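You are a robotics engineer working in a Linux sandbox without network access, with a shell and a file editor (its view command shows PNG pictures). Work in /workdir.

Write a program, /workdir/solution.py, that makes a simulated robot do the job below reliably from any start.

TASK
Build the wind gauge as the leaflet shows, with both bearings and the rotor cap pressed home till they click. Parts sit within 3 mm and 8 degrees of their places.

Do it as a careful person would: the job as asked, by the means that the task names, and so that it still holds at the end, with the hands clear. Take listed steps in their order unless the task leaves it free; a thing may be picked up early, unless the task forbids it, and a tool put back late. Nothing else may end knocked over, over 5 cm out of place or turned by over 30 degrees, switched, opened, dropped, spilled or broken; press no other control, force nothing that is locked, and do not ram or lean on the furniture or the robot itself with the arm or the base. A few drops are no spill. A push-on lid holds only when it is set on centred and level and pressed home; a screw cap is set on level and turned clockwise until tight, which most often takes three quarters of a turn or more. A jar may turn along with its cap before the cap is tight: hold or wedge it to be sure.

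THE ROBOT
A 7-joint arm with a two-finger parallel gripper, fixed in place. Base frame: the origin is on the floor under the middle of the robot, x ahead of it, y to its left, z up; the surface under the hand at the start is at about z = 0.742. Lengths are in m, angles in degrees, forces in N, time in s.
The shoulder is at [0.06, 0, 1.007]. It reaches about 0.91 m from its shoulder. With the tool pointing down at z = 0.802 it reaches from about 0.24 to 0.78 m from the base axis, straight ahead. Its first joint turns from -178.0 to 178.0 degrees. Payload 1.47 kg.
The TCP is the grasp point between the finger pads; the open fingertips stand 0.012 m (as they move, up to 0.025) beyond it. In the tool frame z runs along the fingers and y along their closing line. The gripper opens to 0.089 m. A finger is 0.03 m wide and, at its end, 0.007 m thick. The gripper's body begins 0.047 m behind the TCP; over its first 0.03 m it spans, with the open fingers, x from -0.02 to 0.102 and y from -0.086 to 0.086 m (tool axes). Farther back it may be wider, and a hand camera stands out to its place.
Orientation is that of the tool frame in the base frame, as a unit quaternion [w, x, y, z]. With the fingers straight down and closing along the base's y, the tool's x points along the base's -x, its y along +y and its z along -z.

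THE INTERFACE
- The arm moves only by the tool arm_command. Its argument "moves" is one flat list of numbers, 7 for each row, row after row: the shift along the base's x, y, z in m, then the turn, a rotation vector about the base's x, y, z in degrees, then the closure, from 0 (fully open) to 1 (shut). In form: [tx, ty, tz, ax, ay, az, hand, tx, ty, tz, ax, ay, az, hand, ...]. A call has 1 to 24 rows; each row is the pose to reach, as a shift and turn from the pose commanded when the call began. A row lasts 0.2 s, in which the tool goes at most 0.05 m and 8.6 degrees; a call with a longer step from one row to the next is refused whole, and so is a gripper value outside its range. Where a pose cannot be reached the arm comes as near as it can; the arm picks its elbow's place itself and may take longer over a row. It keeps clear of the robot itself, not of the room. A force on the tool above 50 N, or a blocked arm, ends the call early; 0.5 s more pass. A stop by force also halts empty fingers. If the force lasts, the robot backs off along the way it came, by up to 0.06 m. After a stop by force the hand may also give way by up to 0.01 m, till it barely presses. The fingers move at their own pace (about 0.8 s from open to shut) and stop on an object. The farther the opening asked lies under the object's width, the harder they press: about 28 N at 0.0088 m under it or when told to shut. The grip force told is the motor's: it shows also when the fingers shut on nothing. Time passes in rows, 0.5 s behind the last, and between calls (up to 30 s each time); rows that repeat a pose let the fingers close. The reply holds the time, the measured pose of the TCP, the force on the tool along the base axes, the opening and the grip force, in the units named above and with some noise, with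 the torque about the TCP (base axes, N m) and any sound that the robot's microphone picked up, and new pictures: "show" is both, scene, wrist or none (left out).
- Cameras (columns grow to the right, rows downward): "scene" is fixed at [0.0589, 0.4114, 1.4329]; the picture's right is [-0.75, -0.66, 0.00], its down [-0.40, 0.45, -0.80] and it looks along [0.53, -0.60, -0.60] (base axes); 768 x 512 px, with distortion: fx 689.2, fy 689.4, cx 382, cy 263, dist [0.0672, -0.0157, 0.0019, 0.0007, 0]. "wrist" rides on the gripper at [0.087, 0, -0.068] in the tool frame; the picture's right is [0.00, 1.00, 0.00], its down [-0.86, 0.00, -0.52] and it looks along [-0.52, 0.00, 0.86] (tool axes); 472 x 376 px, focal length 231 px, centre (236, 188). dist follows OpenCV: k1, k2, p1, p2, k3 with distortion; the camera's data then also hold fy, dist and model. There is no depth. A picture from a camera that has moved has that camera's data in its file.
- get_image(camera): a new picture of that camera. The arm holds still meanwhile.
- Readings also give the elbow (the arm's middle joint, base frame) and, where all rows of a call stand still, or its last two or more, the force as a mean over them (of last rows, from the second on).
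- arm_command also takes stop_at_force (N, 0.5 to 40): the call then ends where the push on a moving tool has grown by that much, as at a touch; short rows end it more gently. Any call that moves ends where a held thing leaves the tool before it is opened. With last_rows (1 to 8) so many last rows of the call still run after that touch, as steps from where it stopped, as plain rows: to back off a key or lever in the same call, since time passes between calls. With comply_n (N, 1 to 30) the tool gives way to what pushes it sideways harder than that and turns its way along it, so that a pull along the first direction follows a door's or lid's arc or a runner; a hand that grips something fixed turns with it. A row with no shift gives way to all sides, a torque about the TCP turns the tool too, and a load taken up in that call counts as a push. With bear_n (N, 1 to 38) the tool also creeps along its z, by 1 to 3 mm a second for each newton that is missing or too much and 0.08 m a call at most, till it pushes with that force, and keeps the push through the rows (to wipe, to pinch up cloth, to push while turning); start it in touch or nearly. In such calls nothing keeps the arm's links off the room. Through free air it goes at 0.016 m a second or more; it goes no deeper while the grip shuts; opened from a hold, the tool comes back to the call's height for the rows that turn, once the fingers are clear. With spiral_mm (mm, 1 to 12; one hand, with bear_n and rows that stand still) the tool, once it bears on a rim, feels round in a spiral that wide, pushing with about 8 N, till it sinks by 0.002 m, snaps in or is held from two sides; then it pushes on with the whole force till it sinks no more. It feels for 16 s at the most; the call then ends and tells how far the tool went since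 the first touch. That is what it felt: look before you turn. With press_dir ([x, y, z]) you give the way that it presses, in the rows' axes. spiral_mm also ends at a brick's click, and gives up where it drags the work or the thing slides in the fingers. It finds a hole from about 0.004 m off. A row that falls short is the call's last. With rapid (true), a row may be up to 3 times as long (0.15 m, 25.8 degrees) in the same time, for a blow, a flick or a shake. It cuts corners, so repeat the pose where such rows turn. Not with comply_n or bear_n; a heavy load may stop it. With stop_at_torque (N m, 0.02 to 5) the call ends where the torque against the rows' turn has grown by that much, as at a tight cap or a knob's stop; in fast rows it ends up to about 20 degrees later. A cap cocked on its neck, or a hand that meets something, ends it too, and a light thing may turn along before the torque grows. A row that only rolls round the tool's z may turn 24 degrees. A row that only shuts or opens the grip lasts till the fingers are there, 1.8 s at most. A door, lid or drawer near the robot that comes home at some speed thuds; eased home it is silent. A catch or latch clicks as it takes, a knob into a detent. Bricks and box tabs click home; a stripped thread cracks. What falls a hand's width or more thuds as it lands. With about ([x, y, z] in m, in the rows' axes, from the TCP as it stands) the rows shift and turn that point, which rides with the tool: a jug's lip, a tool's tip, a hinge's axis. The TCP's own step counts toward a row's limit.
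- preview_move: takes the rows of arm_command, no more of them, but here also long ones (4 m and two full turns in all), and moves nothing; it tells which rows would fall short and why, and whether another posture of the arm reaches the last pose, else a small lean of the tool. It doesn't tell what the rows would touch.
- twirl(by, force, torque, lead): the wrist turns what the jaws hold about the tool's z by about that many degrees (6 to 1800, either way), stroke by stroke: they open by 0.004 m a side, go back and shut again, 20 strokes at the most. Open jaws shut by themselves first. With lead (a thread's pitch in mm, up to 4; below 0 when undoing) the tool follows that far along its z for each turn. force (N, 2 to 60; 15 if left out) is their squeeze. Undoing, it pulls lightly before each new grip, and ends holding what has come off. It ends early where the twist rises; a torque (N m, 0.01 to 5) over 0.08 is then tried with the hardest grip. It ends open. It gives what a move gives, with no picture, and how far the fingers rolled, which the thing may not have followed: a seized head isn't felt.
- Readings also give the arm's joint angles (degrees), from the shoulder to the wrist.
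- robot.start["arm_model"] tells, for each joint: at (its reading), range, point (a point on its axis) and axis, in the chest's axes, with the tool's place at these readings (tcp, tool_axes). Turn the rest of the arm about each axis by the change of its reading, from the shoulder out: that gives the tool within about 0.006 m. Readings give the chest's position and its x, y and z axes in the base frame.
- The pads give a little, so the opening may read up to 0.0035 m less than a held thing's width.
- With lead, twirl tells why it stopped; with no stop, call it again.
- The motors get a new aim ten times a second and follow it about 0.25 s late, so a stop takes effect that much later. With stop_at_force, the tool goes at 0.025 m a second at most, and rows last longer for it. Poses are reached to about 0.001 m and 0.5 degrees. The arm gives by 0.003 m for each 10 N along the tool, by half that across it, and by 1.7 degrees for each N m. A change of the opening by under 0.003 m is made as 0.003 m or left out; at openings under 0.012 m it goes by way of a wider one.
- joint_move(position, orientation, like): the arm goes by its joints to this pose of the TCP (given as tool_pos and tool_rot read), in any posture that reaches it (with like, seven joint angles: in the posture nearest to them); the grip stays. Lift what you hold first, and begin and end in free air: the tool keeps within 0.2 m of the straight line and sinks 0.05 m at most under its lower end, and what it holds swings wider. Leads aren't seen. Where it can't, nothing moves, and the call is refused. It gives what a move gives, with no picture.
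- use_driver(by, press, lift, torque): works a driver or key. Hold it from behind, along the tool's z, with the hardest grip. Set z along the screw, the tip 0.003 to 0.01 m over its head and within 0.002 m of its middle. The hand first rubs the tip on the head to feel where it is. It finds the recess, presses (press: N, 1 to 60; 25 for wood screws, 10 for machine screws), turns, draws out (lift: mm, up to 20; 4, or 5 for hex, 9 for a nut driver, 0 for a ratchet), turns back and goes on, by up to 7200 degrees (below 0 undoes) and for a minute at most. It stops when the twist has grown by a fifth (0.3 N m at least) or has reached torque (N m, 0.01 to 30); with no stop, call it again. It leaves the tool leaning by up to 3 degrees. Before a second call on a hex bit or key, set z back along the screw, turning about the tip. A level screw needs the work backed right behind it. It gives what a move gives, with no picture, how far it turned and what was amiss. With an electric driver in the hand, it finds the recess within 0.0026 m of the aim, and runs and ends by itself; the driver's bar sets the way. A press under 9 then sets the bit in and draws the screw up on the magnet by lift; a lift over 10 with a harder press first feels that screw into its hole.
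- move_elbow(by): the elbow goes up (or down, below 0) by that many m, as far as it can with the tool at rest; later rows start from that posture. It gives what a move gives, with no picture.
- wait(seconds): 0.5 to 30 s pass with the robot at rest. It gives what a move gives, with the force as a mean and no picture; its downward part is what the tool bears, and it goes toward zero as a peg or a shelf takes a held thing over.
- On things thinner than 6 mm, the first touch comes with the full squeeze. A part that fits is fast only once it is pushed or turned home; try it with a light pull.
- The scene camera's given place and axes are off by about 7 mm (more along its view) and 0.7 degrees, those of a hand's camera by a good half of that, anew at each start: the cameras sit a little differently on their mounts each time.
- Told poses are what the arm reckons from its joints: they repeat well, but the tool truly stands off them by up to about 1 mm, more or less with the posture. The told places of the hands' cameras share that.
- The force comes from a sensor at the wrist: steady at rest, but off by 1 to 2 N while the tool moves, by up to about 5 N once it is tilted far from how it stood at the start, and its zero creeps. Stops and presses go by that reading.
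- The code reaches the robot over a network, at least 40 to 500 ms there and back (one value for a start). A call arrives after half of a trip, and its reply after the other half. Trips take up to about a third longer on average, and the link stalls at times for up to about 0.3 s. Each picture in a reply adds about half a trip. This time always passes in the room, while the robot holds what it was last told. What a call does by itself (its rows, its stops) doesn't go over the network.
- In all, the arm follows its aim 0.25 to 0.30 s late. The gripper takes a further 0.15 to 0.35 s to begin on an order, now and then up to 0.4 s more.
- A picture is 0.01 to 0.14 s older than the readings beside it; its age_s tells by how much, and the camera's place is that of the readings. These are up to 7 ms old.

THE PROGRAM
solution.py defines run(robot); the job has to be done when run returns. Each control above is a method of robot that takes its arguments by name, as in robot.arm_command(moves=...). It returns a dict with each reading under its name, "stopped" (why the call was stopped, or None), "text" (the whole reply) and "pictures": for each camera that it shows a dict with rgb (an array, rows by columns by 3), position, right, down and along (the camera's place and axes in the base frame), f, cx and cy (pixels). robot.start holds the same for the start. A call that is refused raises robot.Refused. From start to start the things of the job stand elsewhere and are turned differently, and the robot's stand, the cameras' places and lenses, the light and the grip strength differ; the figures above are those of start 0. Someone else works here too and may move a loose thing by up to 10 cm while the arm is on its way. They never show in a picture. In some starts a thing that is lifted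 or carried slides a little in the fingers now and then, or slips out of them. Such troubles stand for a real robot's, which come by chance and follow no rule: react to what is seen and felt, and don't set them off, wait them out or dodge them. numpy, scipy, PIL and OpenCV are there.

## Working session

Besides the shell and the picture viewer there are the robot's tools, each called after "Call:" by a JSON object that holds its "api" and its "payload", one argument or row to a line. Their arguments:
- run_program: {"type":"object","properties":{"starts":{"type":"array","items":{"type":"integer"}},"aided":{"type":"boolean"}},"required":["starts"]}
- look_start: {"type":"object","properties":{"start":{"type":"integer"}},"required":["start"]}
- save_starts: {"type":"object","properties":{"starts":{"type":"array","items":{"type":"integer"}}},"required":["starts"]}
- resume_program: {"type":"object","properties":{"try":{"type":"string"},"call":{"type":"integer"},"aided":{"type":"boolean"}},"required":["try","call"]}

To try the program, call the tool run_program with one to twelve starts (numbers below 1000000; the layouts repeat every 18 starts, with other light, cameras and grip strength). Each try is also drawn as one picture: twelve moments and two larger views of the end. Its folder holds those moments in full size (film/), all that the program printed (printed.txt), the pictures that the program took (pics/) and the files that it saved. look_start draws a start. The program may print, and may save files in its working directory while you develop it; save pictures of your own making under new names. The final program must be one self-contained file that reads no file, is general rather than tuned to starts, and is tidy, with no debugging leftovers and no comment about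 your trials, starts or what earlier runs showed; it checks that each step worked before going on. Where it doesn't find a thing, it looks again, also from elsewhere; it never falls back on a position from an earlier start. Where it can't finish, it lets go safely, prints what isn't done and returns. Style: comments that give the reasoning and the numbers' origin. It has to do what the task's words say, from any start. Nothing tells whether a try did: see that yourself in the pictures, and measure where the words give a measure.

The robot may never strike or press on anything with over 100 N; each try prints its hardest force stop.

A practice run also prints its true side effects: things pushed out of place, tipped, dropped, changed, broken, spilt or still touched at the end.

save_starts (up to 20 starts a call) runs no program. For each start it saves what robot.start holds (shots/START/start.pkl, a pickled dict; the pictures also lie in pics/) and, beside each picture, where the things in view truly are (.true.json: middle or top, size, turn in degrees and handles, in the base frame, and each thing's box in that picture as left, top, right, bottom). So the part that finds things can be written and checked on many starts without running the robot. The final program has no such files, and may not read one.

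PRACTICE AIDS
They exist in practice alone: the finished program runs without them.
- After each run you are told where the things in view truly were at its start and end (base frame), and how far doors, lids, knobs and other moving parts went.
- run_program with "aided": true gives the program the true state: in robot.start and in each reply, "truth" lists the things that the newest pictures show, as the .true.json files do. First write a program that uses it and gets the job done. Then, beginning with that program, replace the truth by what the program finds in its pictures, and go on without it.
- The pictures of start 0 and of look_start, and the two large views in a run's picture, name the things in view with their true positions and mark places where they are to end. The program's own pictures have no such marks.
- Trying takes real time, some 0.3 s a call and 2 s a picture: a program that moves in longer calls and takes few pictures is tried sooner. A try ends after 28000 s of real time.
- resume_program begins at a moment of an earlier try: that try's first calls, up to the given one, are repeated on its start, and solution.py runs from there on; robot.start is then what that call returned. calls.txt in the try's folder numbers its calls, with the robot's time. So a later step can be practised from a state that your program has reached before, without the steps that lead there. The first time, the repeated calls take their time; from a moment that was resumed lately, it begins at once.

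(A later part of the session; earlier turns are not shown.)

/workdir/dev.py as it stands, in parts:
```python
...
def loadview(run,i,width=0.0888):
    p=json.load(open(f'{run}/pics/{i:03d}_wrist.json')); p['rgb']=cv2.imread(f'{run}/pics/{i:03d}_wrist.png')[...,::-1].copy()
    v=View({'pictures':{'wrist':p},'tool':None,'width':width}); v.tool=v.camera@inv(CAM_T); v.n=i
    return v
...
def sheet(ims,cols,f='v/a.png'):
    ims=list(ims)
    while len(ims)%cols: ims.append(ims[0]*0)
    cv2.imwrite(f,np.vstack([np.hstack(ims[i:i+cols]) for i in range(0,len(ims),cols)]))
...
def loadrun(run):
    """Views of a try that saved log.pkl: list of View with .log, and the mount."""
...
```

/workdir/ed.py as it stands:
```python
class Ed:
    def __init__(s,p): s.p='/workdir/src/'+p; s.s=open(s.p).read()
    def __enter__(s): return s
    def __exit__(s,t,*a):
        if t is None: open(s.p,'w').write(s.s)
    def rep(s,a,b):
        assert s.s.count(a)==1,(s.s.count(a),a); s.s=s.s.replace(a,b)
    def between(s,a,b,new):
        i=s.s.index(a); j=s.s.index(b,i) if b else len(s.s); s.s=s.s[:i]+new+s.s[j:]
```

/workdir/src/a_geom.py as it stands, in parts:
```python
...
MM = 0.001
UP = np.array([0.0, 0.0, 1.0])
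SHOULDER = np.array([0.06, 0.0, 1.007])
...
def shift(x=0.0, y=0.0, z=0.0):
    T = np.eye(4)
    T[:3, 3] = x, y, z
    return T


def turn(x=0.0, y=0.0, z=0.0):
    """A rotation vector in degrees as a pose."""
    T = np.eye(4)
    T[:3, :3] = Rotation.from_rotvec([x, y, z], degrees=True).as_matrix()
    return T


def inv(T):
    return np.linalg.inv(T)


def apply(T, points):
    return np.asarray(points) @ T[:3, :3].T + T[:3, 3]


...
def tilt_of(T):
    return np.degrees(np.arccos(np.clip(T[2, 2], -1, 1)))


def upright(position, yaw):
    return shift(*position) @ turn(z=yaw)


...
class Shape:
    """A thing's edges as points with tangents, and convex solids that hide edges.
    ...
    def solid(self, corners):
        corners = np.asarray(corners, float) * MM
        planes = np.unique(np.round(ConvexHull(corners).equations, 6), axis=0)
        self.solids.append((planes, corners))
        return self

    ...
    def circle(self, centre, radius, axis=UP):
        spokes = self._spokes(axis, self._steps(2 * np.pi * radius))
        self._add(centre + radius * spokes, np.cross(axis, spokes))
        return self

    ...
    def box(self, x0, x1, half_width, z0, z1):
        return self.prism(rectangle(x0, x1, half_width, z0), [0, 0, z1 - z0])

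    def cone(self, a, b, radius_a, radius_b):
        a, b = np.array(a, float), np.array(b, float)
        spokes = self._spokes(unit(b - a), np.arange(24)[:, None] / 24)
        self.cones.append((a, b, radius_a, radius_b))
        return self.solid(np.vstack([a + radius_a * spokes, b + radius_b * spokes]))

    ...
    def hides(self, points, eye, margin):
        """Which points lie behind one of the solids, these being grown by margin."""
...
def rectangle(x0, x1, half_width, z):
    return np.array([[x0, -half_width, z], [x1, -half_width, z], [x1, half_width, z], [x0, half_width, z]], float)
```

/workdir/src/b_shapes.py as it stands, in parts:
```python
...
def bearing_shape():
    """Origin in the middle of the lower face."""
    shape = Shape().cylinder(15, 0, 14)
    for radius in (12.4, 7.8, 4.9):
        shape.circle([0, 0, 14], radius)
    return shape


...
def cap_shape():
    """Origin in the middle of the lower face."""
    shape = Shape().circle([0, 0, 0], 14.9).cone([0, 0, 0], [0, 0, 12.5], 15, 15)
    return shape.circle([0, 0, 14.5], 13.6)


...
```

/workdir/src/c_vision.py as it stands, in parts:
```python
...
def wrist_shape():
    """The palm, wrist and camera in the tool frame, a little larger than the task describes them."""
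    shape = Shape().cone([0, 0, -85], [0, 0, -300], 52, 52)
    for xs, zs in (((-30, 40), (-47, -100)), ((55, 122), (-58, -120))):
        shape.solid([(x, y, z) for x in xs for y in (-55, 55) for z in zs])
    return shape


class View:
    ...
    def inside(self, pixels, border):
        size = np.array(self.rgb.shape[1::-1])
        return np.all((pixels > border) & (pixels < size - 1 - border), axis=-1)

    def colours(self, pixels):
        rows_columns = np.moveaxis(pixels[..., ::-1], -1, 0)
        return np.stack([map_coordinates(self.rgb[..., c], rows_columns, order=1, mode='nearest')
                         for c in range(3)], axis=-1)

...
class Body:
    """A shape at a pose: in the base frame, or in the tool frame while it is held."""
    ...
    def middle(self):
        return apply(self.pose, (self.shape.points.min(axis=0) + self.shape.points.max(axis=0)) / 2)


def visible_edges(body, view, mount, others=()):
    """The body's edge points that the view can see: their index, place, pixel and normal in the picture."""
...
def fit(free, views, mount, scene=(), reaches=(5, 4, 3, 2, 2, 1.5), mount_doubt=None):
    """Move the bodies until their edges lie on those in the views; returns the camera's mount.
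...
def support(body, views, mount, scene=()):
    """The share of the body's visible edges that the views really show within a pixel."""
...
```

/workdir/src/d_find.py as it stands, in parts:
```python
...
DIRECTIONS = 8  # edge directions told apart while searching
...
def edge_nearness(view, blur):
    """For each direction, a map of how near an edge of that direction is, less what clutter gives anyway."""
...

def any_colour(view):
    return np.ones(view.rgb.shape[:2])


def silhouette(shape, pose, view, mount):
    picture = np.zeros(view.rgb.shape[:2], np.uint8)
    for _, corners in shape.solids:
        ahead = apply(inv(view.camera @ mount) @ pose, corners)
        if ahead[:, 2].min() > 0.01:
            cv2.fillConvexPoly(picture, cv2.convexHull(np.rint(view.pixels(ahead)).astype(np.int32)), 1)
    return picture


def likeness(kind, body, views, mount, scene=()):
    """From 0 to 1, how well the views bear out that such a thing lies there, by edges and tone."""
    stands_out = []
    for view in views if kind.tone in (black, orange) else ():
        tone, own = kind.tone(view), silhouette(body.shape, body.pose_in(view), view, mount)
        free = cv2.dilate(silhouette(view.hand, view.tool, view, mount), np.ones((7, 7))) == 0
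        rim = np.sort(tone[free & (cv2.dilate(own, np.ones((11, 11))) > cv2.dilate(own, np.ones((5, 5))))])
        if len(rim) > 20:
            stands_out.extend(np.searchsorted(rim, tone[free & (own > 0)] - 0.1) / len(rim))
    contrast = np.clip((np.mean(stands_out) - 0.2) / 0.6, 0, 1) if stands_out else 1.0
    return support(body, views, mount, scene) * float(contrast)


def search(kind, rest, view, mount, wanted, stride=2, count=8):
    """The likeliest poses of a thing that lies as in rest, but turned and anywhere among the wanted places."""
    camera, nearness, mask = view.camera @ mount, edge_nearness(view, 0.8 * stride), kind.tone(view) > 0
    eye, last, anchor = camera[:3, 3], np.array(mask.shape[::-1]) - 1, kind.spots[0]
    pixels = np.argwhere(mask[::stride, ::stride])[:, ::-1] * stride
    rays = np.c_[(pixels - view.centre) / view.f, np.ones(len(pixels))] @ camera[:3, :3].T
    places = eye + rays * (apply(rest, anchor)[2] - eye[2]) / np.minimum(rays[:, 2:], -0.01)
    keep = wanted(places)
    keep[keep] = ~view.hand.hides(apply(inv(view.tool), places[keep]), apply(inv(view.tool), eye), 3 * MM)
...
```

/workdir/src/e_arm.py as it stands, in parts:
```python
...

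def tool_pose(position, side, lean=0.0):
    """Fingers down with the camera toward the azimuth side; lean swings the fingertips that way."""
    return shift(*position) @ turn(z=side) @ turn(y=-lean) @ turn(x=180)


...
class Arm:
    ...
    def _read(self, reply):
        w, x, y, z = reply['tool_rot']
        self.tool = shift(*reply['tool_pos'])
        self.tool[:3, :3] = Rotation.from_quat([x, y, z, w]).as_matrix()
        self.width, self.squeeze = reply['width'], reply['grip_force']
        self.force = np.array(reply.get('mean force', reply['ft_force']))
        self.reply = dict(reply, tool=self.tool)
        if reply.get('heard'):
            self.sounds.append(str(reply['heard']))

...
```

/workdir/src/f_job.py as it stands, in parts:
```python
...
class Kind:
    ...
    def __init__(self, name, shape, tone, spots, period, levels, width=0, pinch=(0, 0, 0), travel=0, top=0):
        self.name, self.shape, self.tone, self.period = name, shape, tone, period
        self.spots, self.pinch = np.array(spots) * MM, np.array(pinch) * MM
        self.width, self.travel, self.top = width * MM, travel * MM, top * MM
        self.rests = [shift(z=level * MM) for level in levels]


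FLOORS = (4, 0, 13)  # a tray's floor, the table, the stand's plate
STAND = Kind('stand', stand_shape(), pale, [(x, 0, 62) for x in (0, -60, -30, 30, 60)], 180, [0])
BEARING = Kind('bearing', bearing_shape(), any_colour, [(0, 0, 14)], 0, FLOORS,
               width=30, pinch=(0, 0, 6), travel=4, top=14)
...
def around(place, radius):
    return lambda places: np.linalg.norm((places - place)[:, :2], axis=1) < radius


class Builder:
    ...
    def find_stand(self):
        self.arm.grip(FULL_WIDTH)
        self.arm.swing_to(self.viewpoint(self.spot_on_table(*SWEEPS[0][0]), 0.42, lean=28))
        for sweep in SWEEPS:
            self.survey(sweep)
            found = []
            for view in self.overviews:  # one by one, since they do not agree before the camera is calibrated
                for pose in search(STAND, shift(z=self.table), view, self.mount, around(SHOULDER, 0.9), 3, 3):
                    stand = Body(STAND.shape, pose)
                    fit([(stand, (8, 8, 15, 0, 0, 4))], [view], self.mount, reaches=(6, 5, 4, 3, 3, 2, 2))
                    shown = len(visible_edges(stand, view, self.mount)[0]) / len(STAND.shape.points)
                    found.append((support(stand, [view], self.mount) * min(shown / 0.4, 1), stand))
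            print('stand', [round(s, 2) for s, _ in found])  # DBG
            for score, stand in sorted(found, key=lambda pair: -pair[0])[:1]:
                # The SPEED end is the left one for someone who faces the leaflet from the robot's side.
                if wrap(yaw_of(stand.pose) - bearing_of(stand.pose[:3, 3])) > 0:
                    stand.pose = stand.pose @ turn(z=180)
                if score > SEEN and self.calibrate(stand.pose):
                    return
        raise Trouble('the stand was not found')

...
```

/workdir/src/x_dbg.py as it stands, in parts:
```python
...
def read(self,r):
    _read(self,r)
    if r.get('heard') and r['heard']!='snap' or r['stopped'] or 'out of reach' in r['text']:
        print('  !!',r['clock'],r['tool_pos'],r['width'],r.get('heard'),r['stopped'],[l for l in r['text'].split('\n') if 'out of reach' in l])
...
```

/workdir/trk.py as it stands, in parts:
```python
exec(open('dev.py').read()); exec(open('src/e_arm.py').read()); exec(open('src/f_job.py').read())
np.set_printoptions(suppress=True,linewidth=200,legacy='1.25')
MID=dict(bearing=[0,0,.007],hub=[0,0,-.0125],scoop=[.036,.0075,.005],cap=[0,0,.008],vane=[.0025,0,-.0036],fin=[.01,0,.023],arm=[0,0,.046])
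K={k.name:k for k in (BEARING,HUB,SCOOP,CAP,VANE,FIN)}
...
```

View /workdir/v/a.png

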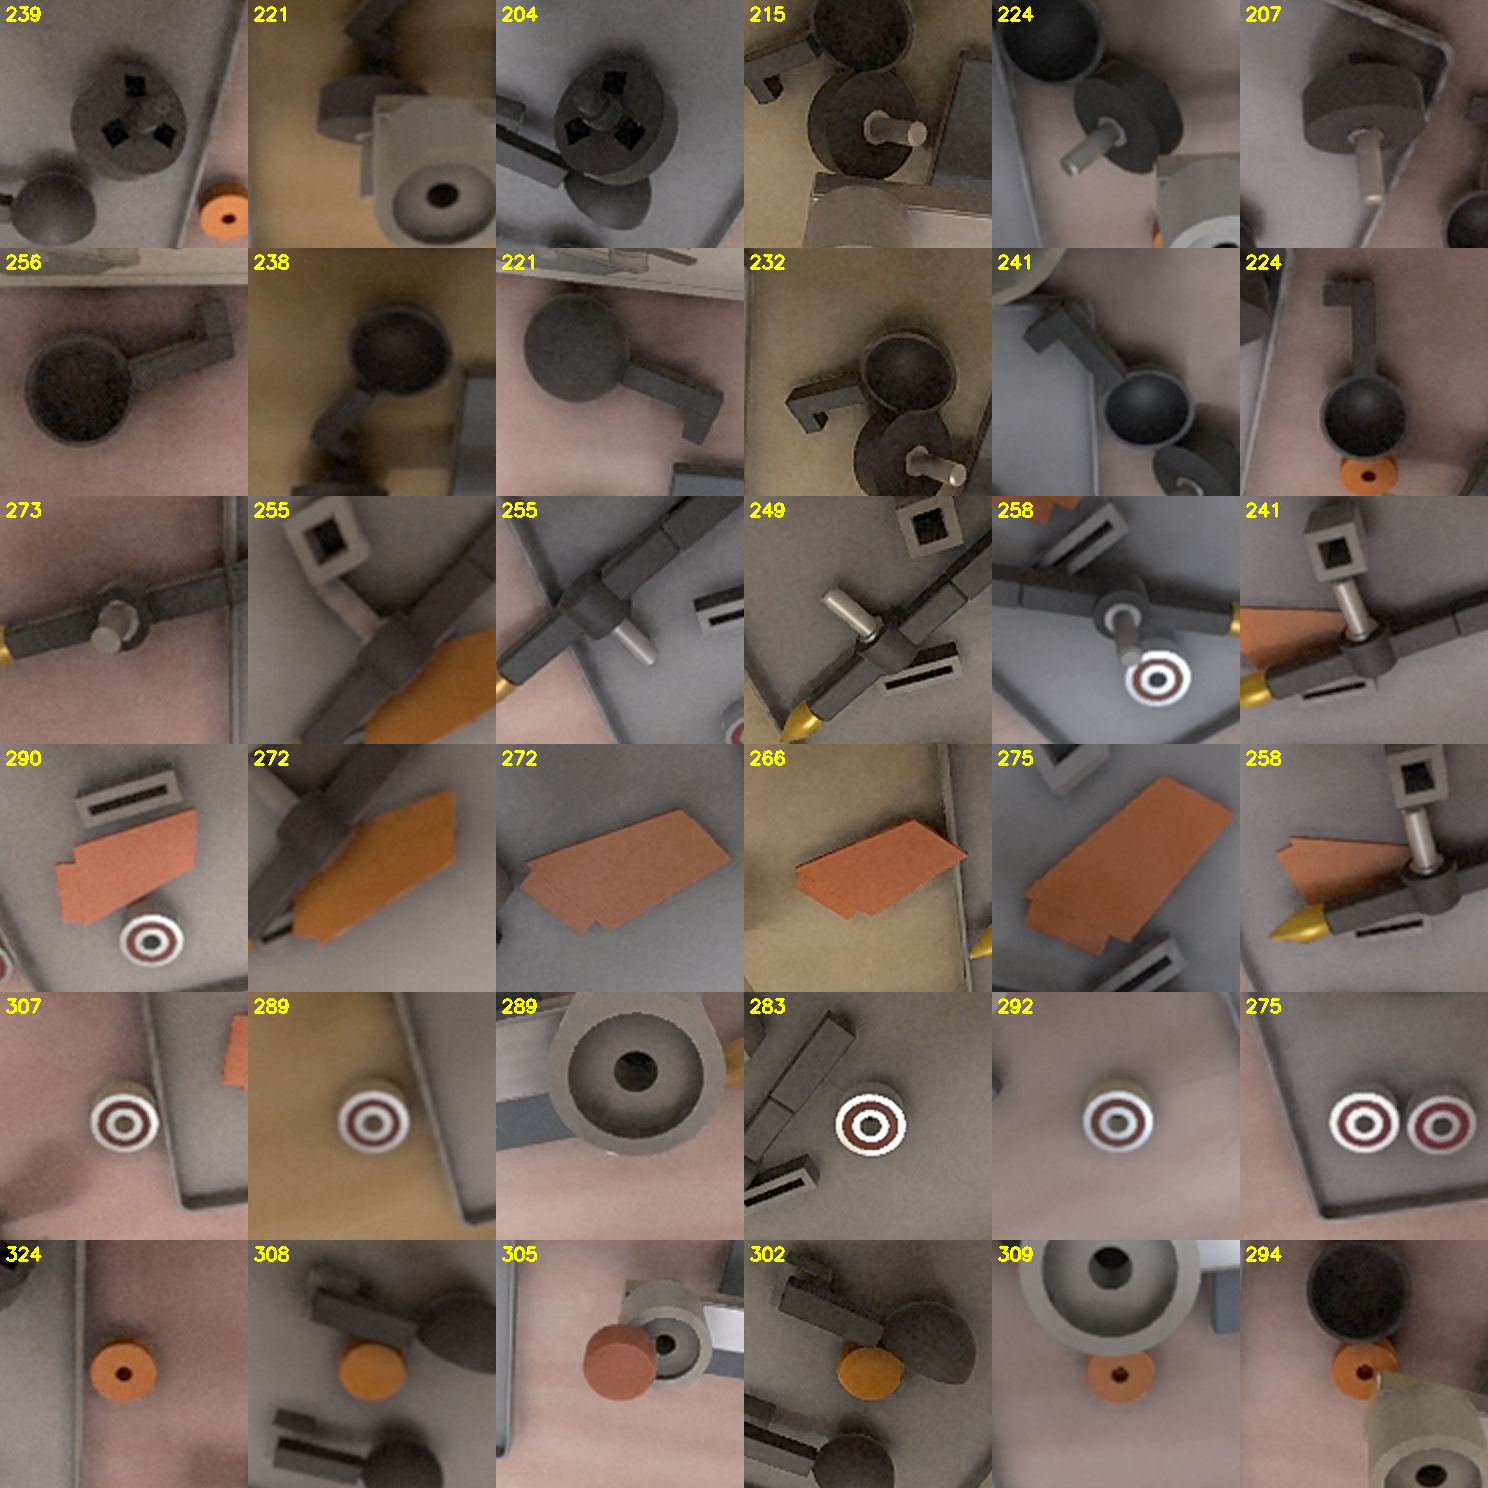

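```bash
cd /workdir && cat > t.py <<'E'
exec(open('dev.py').read())
ims=[]
for s in list(range(18))+list(range(100,160)):
    st=pickle.load(open(f'shots/{s}/start.pkl','rb')); p=st['pictures']['scene']
    w,x,y,z=st['tool_rot']; T=shift(*st['tool_pos']); T[:3,:3]=Rotation.from_quat([x,y,z,w]).as_matrix()
    R=np.array([p['right'],p['down'],p['along']]); 
    def pr(P):
        a=(apply(T,P)-p['position'])@R.T; return a[...,:2]/a[...,2:]*p['f']+[p['cx'],p['cy']],a[...,2]
    c,d=pr(np.array([0,0,-.1])); h=int(0.17*p['f']/d)
    if c[0]<h*.8 or c[1]<h*.8 or c[0]>768-h*.8 or c[1]>512-h*.8: continue
    e=apply(inv(T),p['position']); az=np.degrees(np.arctan2(e[1],e[0]))
    im=np.pad(p['rgb'][...,::-1],((200,200),(200,200),(0,0)))[int(c[1])+200-h:int(c[1])+200+h,int(c[0])+200-h:int(c[0])+200+h]
    im=cv2.resize((255*(im/255.)**.7).astype(np.uint8),(500,500),interpolation=cv2.INTER_CUBIC)
    for sh in (wrist_shape(),):
        for _,cs in sh.solids:
            q=(pr(cs)[0]-c.astype(int)+h)*250/h
            cv2.polylines(im,[cv2.convexHull(q.astype(np.int32))],True,(0,255,0),1)
    cv2.putText(im,f'{s} az {az:.0f}',(5,20),0,.6,(0,0,255),2); ims.append((az,im))
ims.sort(key=lambda a:a[0]); print([round(a) for a,_ in ims])
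sheet([ims[i][1] for i in np.linspace(0,len(ims)-1,6).astype(int)],3)
E
python t.py
```

```text
[-111, -105, -85, -85, -85, -84, -82, -73, -73, -71, -71, -69, -68, -68, -64, -63, -53, -15, -14, 15, 16, 17, 24, 36, 36, 53, 66, 68, 70, 73, 75, 78, 81, 84, 87, 92, 92, 107]
```

View /workdir/v/a.png

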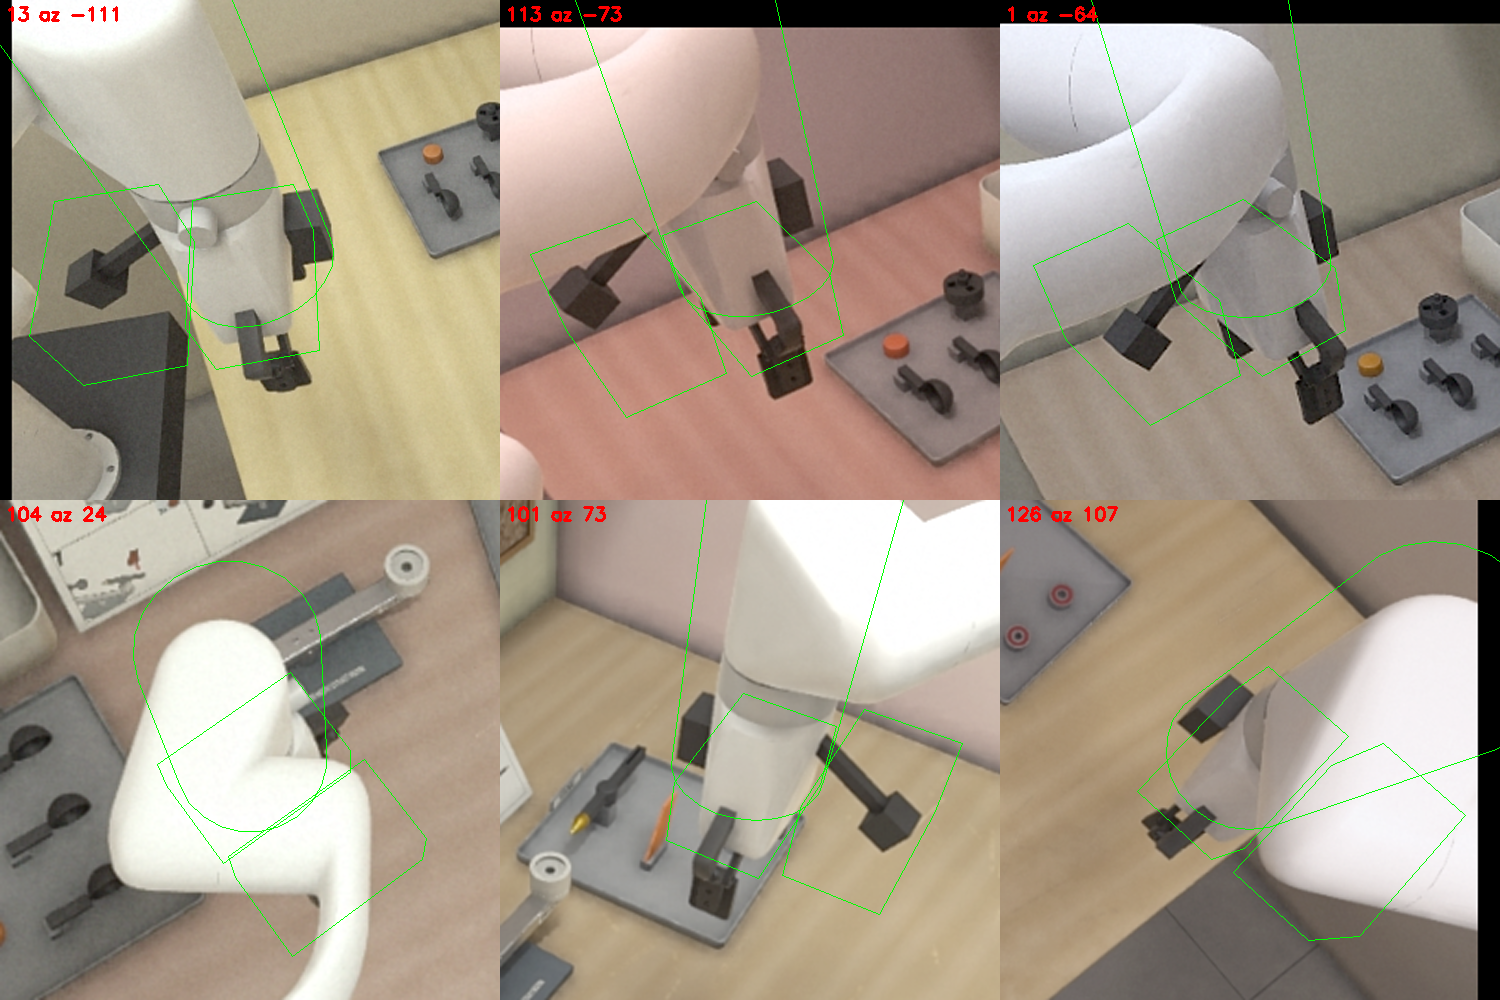

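```bash
cd /workdir && python - <<'E'
from ed import Ed
with Ed('c_vision.py') as e:
    e.between('def wrist_shape','class View','''def wrist_shape():
    """The palm, the wrist, the camera on its stalk and the block opposite it, in the tool frame."""
    shape = Shape().cone([0, 0, -105], [0, 0, -300], 40, 50).cone([30, 0, -120], [92, 0, -80], 8, 8)
    shape.solid(np.vstack([rectangle(-20, 20, 45, -47), rectangle(-30, 30, 48, -110)]))
    return shape.box(75, 112, 15, -98, -60).box(-56, -30, 22, -130, -88)


''')
E
python t.py
```

```text
[-111, -105, -85, -85, -85, -84, -82, -73, -73, -71, -71, -69, -68, -68, -64, -63, -53, -15, -14, 15, 16, 17, 24, 36, 36, 53, 66, 68, 70, 73, 75, 78, 81, 84, 87, 92, 92, 107]
```

View /workdir/v/a.png

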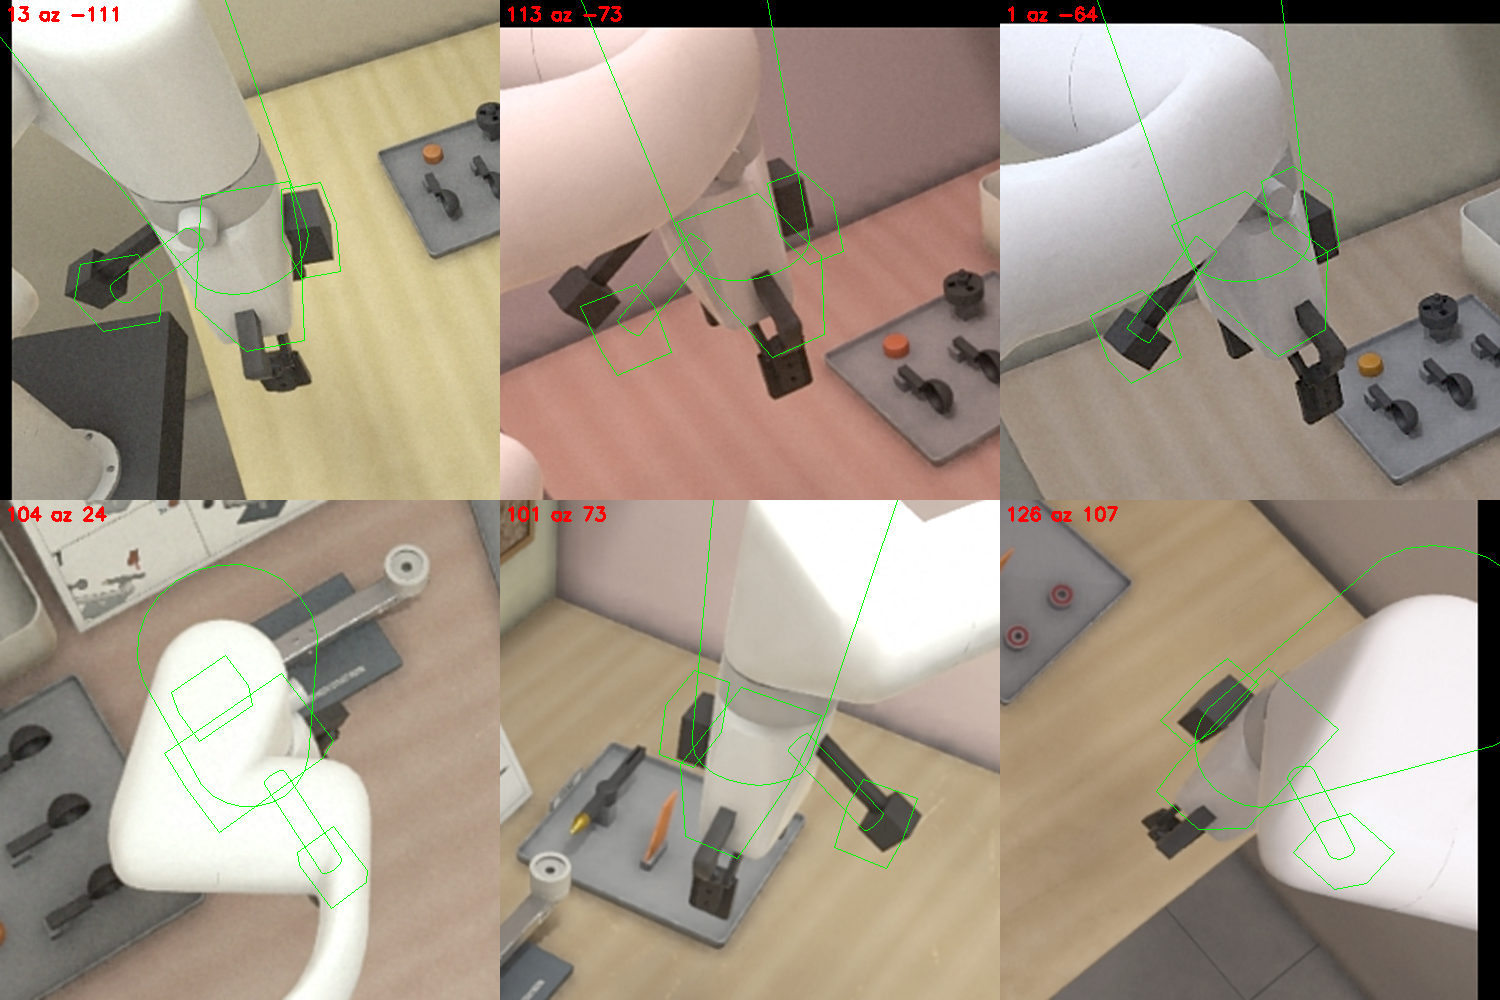

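```bash
cd /workdir && python - <<'E'
from ed import Ed
with Ed('c_vision.py') as e:
    e.rep("cone([30, 0, -120], [92, 0, -80], 8, 8)","cone([30, 0, -125], [92, 0, -85], 8, 8)")
    e.rep("box(75, 112, 15, -98, -60)","box(75, 116, 16, -104, -59)")
with Ed('b_shapes.py') as e:
    e.rep("shape.circle([0, 0, 14], radius)","shape.circle([0, 0, 0], radius).circle([0, 0, 14], radius)")
    e.rep("return shape.circle([0, 0, 14.5], 13.6)","return shape.circle([0, 0, 14.5], 13.6).circle([0, 0, 0], 4.1)")
with Ed('d_find.py') as e:
    e.between('def likeness(','def search(','''def contrast(kind, body, views, mount, scene):
    """From 0 to 1, how far a black or orange thing's tone stands out from what lies around it."""
    ranks = []
    for view in views:
        tone, own = kind.tone(view), silhouette(body.shape, body.pose, view, mount)
        free = cv2.dilate(silhouette(view.hand, view.tool, view, mount), np.ones((7, 7))) == 0
        rim = np.sort(tone[free & (cv2.dilate(own, np.ones((11, 11))) > cv2.dilate(own, np.ones((5, 5))))])
        if len(rim) > 20 and in_sight([body.middle()], view.camera, scene).all():
            ranks.extend(np.searchsorted(rim, tone[free & (own > 0)] - 0.1) / len(rim))
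    return float(np.clip((np.mean(ranks) - 0.2) / 0.6, 0, 1)) if ranks else 0.5


def seal_contrast(body, views, mount):
    """From 0 to 1, how much redder a bearing's seal is than the steel rings on both sides of it."""
    spokes = np.array([turn(z=angle)[:3, 0] for angle in range(0, 360, 15)])
    excess = [0.0]
    for view in views:
        to_camera = inv(view.camera @ mount) @ body.pose
        face = 0.014 * UP * (inv(to_camera)[2, 3] > 0)
        rings = np.array([view.pixels(apply(to_camera, face + radius * MM * spokes)) for radius in (10.1, 6.3, 13.7)])
        if view.inside(rings, 1).all():
            r, g, _ = np.moveaxis(view.colours(rings) + 10, -1, 0)
            seal, inner, outer = np.log(r / g)
            excess.append(np.median(seal - np.maximum(inner, outer)))
    return float(np.clip(0.3 + max(excess) / 0.06, 0, 1))


def likeness(kind, body, views, mount, scene=()):
    """From 0 to 1, how well the views bear out that such a thing lies there, by edges and colour."""
    score = support(body, views, mount, scene)
    if kind.tone is steel:
        return score * seal_contrast(body, views, mount)
    return score if kind.tone is pale else score * contrast(kind, body, views, mount, scene)


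''')
    e.rep('''def any_colour(view):
''','''def steel(view):
    """Steel mirrors whatever is around it."""
''')
    e.rep('''def silhouette(''','''def in_sight(points, camera, scene):
    """Which points none of the scene's bodies hides from the camera."""
    seen = np.ones(len(points), bool)
    for body in scene:
        seen &= ~body.shape.hides(apply(inv(body.pose), points), apply(inv(body.pose), camera[:3, 3]), -0.5 * MM)
    return seen


def silhouette(''')
    e.between('def search(',None,'''def search(kind, rests, view, mount, wanted, stride=2, count=8):
    """The likeliest poses of a thing that lies as in one of rests, but turned and at any of the wanted places."""
    camera, nearness, mask = view.camera @ mount, edge_nearness(view, 0.8 * stride), kind.tone(view) > 0
    eye, last, anchor = camera[:3, 3], np.array(mask.shape[::-1]) - 1, kind.spots[0]
    pixels = np.argwhere((mask > silhouette(view.hand, view.tool, view, mount))[::stride, ::stride])[:, ::-1] * stride
    rays = np.c_[(pixels - view.centre) / view.f, np.ones(len(pixels))] @ camera[:3, :3].T
    tiles = (pixels // (32 * stride)) @ [1, 100]  # within a tile of the picture, the same edges are in sight
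    radius = np.linalg.norm(kind.shape.points - anchor, axis=1).max()

    def lookup(points, pose, group):
        ahead = apply(inv(camera), group)[:, None] + (points - anchor) @ pose[:3, :3].T @ camera[:3, :3]
        return np.moveaxis(np.clip(np.rint(view.pixels(ahead)), 0, last).astype(int), -1, 0)

    def best_in(group, pose):
        columns, rows = lookup(kind.spots, pose, group)
        group = group[mask[rows, columns].mean(axis=1) > 0.7]
        if len(group) == 0:
            return 0, pose
        body = Body(kind.shape, shift(*group[len(group) // 2] - apply(pose, anchor)) @ pose)
        _, points, _, normals = visible_edges(body, view, mount)
        if len(points) < 30:
            return 0, pose
        directions = np.rint(np.arctan2(*normals.T[::-1]) * DIRECTIONS / np.pi).astype(int) % DIRECTIONS
        for number in (24, 120):  # a few points sort out most places
            some = np.linspace(0, len(points) - 1, number).astype(int)
            columns, rows = lookup(points[some], pose, group)
            scores = nearness[directions[some], rows, columns].mean(axis=1)
            group = group[np.argsort(-scores)[:60]]
        return scores.max(), shift(*group[0] - apply(pose, anchor)) @ pose

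    found = []
    for rest in rests:
        places = eye + rays * (apply(rest, anchor)[2] - eye[2]) / np.minimum(rays[:, 2:], -0.01)
        keep = wanted(places)
        period = kind.period if abs(rest[2, 2]) > 0.99 else 360
        yaws = np.arange(0, max(period, 1), np.degrees(7 * MM / radius))  # no edge is missed by more than 3.5 mm
        for tile in np.unique(tiles[keep]):
            group = places[keep & (tiles == tile)]
            found += [best_in(group, turn(z=yaw) @ rest) for yaw in yaws]
    best = []
    for score, pose in sorted(found, key=lambda pair: -pair[0]):
        if score < 0.25 or len(best) == count:
            break
        near = [other for other in best if np.linalg.norm(apply(pose, anchor) - apply(other, anchor)) < 0.02]
        if len(near) < 4:  # a few variants of each find, for the fit to choose from
            best.append(pose)
    return best


def locate(kind, rests, views, mount, wanted, scene=(), doubt=(3, 3, 0.5, 0.5, 0.5, 6)):
    """All things of that kind that the views may show, as pairs of likeness and body, the best first."""
    found = []
    for view in views:
        for pose in search(kind, rests, view, mount, wanted, count=28):
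            body = Body(kind.shape, pose)
            fit([(body, kind.without_spin(doubt))], views, mount, scene)
            found.append((likeness(kind, body, views, mount, scene), body))
    best = []
    for score, body in sorted(found, key=lambda pair: -pair[0]):
        if all(np.linalg.norm(body.middle() - other.middle()) > 0.025 for _, other in best):
            best.append((score, body))
    return best


''')
with Ed('f_job.py') as e:
    e.rep("any_colour","steel")
    e.rep('''for level in levels]
''','''for level in levels]

    def without_spin(self, doubt):
        """No picture tells a round thing's turn about its axis."""
        return (*doubt[:5], doubt[5] if self.period else 0)
''')
    e.rep("search(STAND, shift(z=self.table), view, self.mount, around(SHOULDER, 0.9), 3, 3)","search(STAND, [shift(z=self.table)], view, self.mount, around(SHOULDER, 0.9), 3, 6)")
E
cat > t.py <<'E'
exec(open('trk.py').read().split("if __name")[0])
import time
def lying(kind,tilts,levels):
    out=[]
    for t in tilts:
        low=min(apply(t,c)[:,2].min() for _,c in kind.shape.solids)
        out+=[shift(z=l-low)@t for l in levels]
    return out
TILTS=dict(bearing=[turn(x=a) for a in (0,25,50,90)],cap=[turn(x=a) for a in (0,25,50,90,130,155,180)],
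 hub=[turn(x=a)@turn(z=s) for a in (55,137) for s in ((0,40,80) if a<90 else (0,))],
 scoop=[turn(y=p)@turn(x=a) for a,p in ((90,8),(-90,-14))],vane=[turn(x=a) for a in (-90,90,180,-65,65)],fin=[turn(x=a) for a in (90,-90)])
for d in sorted(glob.glob('runs/018_*')):
    vs,m=loadrun(d)
    ov=[v for v in vs if v.log['tag'].startswith('look_at<survey<run')][:3]
    ta=[t for t in ov[1].log['truth'] if t['name'].endswith('arm')][0]
    st=Body(STAND.shape,upright(np.array(ta['centre'])-[0,0,.046],ta['yaw'])); table=st.pose[2,3]
    pts=apply(st.pose,st.shape.points)
    for i,v in enumerate(vs):
        t=v.log.get('target')
        if not t or t['name'].split()[-1] not in sys.argv[1:]: continue
        kind=K[t['name'].split()[-1]]; c=np.array(t['centre'])
        rests=lying(kind,TILTS[kind.name],table+np.array([2,13,62,90])*MM)
        from scipy.spatial import cKDTree
        tree=cKDTree(pts)
        print(d[9:],kind.name,t['tilt'],end=': ')
        for nm,views,rad in (('ov',ov,0.9),('two',vs[i-4:i-2],.2),('close',vs[i-2:i+1],.05)):
            t0=time.time()
            def wanted(p): return around(c if rad<.9 else SHOULDER,rad)(p)&((p[:,2]<table+.05)|(tree.query(p,distance_upper_bound=.04)[0]<.03))
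            f=locate(kind,rests,views,m,wanted,[st],(3,3,3,8,8,8))
            e=[np.linalg.norm(apply(b.pose,MID[kind.name])-c) for _,b in f]
            k=int(np.argmin(e)) if e else None
            print(nm,f'{time.time()-t0:.0f}s',[round(s,2) for s,_ in f[:4]],'#',k,*( (f'{e[k]*1000:.1f}mm',round(tilt_of(f[k][1].pose))) if e else ()),end=' | ')
        print(flush=True)
E
(python t.py bearing > v/o1.txt 2>&1 &) ; timeout 570 python t.py cap; cat v/o1.txt
```

```text
start14 cap 180: ov 38s [0.86, 0.5, 0.24, 0.21] # 0 1.6mm 177 | two 17s [0.98, 0.13, 0.11, 0.09] # 0 1.0mm 178 | close 9s [0.95, 0.07, 0.05, 0.04] # 0 1.1mm 177 | 
start149 cap 0: ov 42s [0.86, 0.5, 0.38, 0.23] # 0 0.7mm 6 | two 15s [0.84, 0.48, 0.38, 0.13] # 0 0.8mm 3 | close 6s [0.78, 0.05, 0.03, 0.01] # 0 0.7mm 3 | 
start202 cap 0: ov 36s [0.87, 0.47, 0.28, 0.28] # 0 0.6mm 1 | two 16s [0.91, 0.38, 0.37, 0.24] # 0 0.7mm 0 | close 10s [0.86, 0.3, 0.24, 0.21] # 0 0.7mm 0 | 
start204 cap 0: ov 47s [0.99, 0.56, 0.45, 0.35] # 0 1.3mm 1 | two 17s [0.93, 0.77, 0.43, 0.32] # 0 0.7mm 1 | close 7s [0.77, 0.02, 0.0, 0.0] # 0 0.7mm 1 | 
start207 cap 180: ov 6s [0.95, 0.52, 0.46, 0.39] # 0 1.0mm 177 | two 2s [0.97] # 0 1.5mm 172 | close 3s [0.96, 0.04] # 0 0.8mm 177 | 
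start208 cap 180: ov 43s [0.98, 0.56, 0.5, 0.48] # 0 8.9mm 128 | two 19s [0.97, 0.5, 0.35, 0.31] # 0 4.3mm 172 | close 14s [0.95, 0.33, 0.33, 0.06] # 0 1.0mm 177 | 
start14 bearing 180: ov 34s [0.84, 0.75, 0.37, 0.27] # 1 1.9mm 10 | two 16s [0.9, 0.85, 0.18, 0.16] # 1 0.3mm 2 | close 8s [0.91, 0.15, 0.13, 0.1] # 0 0.4mm 1 | 
start149 bearing 180: ov 34s [0.68, 0.59, 0.3, 0.26] # 1 5.7mm 23 | two 17s [0.87, 0.84, 0.22, 0.2] # 0 0.8mm 1 | close 8s [0.84, 0.14, 0.12, 0.1] # 0 0.4mm 1 | 
start202 bearing 0: ov 43s [0.88, 0.57, 0.28, 0.26] # 1 9.7mm 50 | two 22s [0.9, 0.87, 0.23, 0.22] # 0 0.7mm 1 | close 12s [0.95, 0.24, 0.18, 0.17] # 0 0.6mm 0 | 
start204 bearing 0: ov 39s [0.82, 0.76, 0.3, 0.24] # 1 0.6mm 4 | two 15s [0.87, 0.84, 0.17, 0.17] # 0 0.9mm 1 | close 8s [0.94, 0.21, 0.16, 0.16] # 0 1.0mm 0 | 
start207 bearing 180: ov 38s [0.96, 0.82, 0.32, 0.28] # 1 1.5mm 7 | two 16s [0.86, 0.53, 0.17, 0.16] # 1 8.0mm 24 | close 8s [0.95, 0.11, 0.08, 0.08] # 0 0.4mm 0 | 
```

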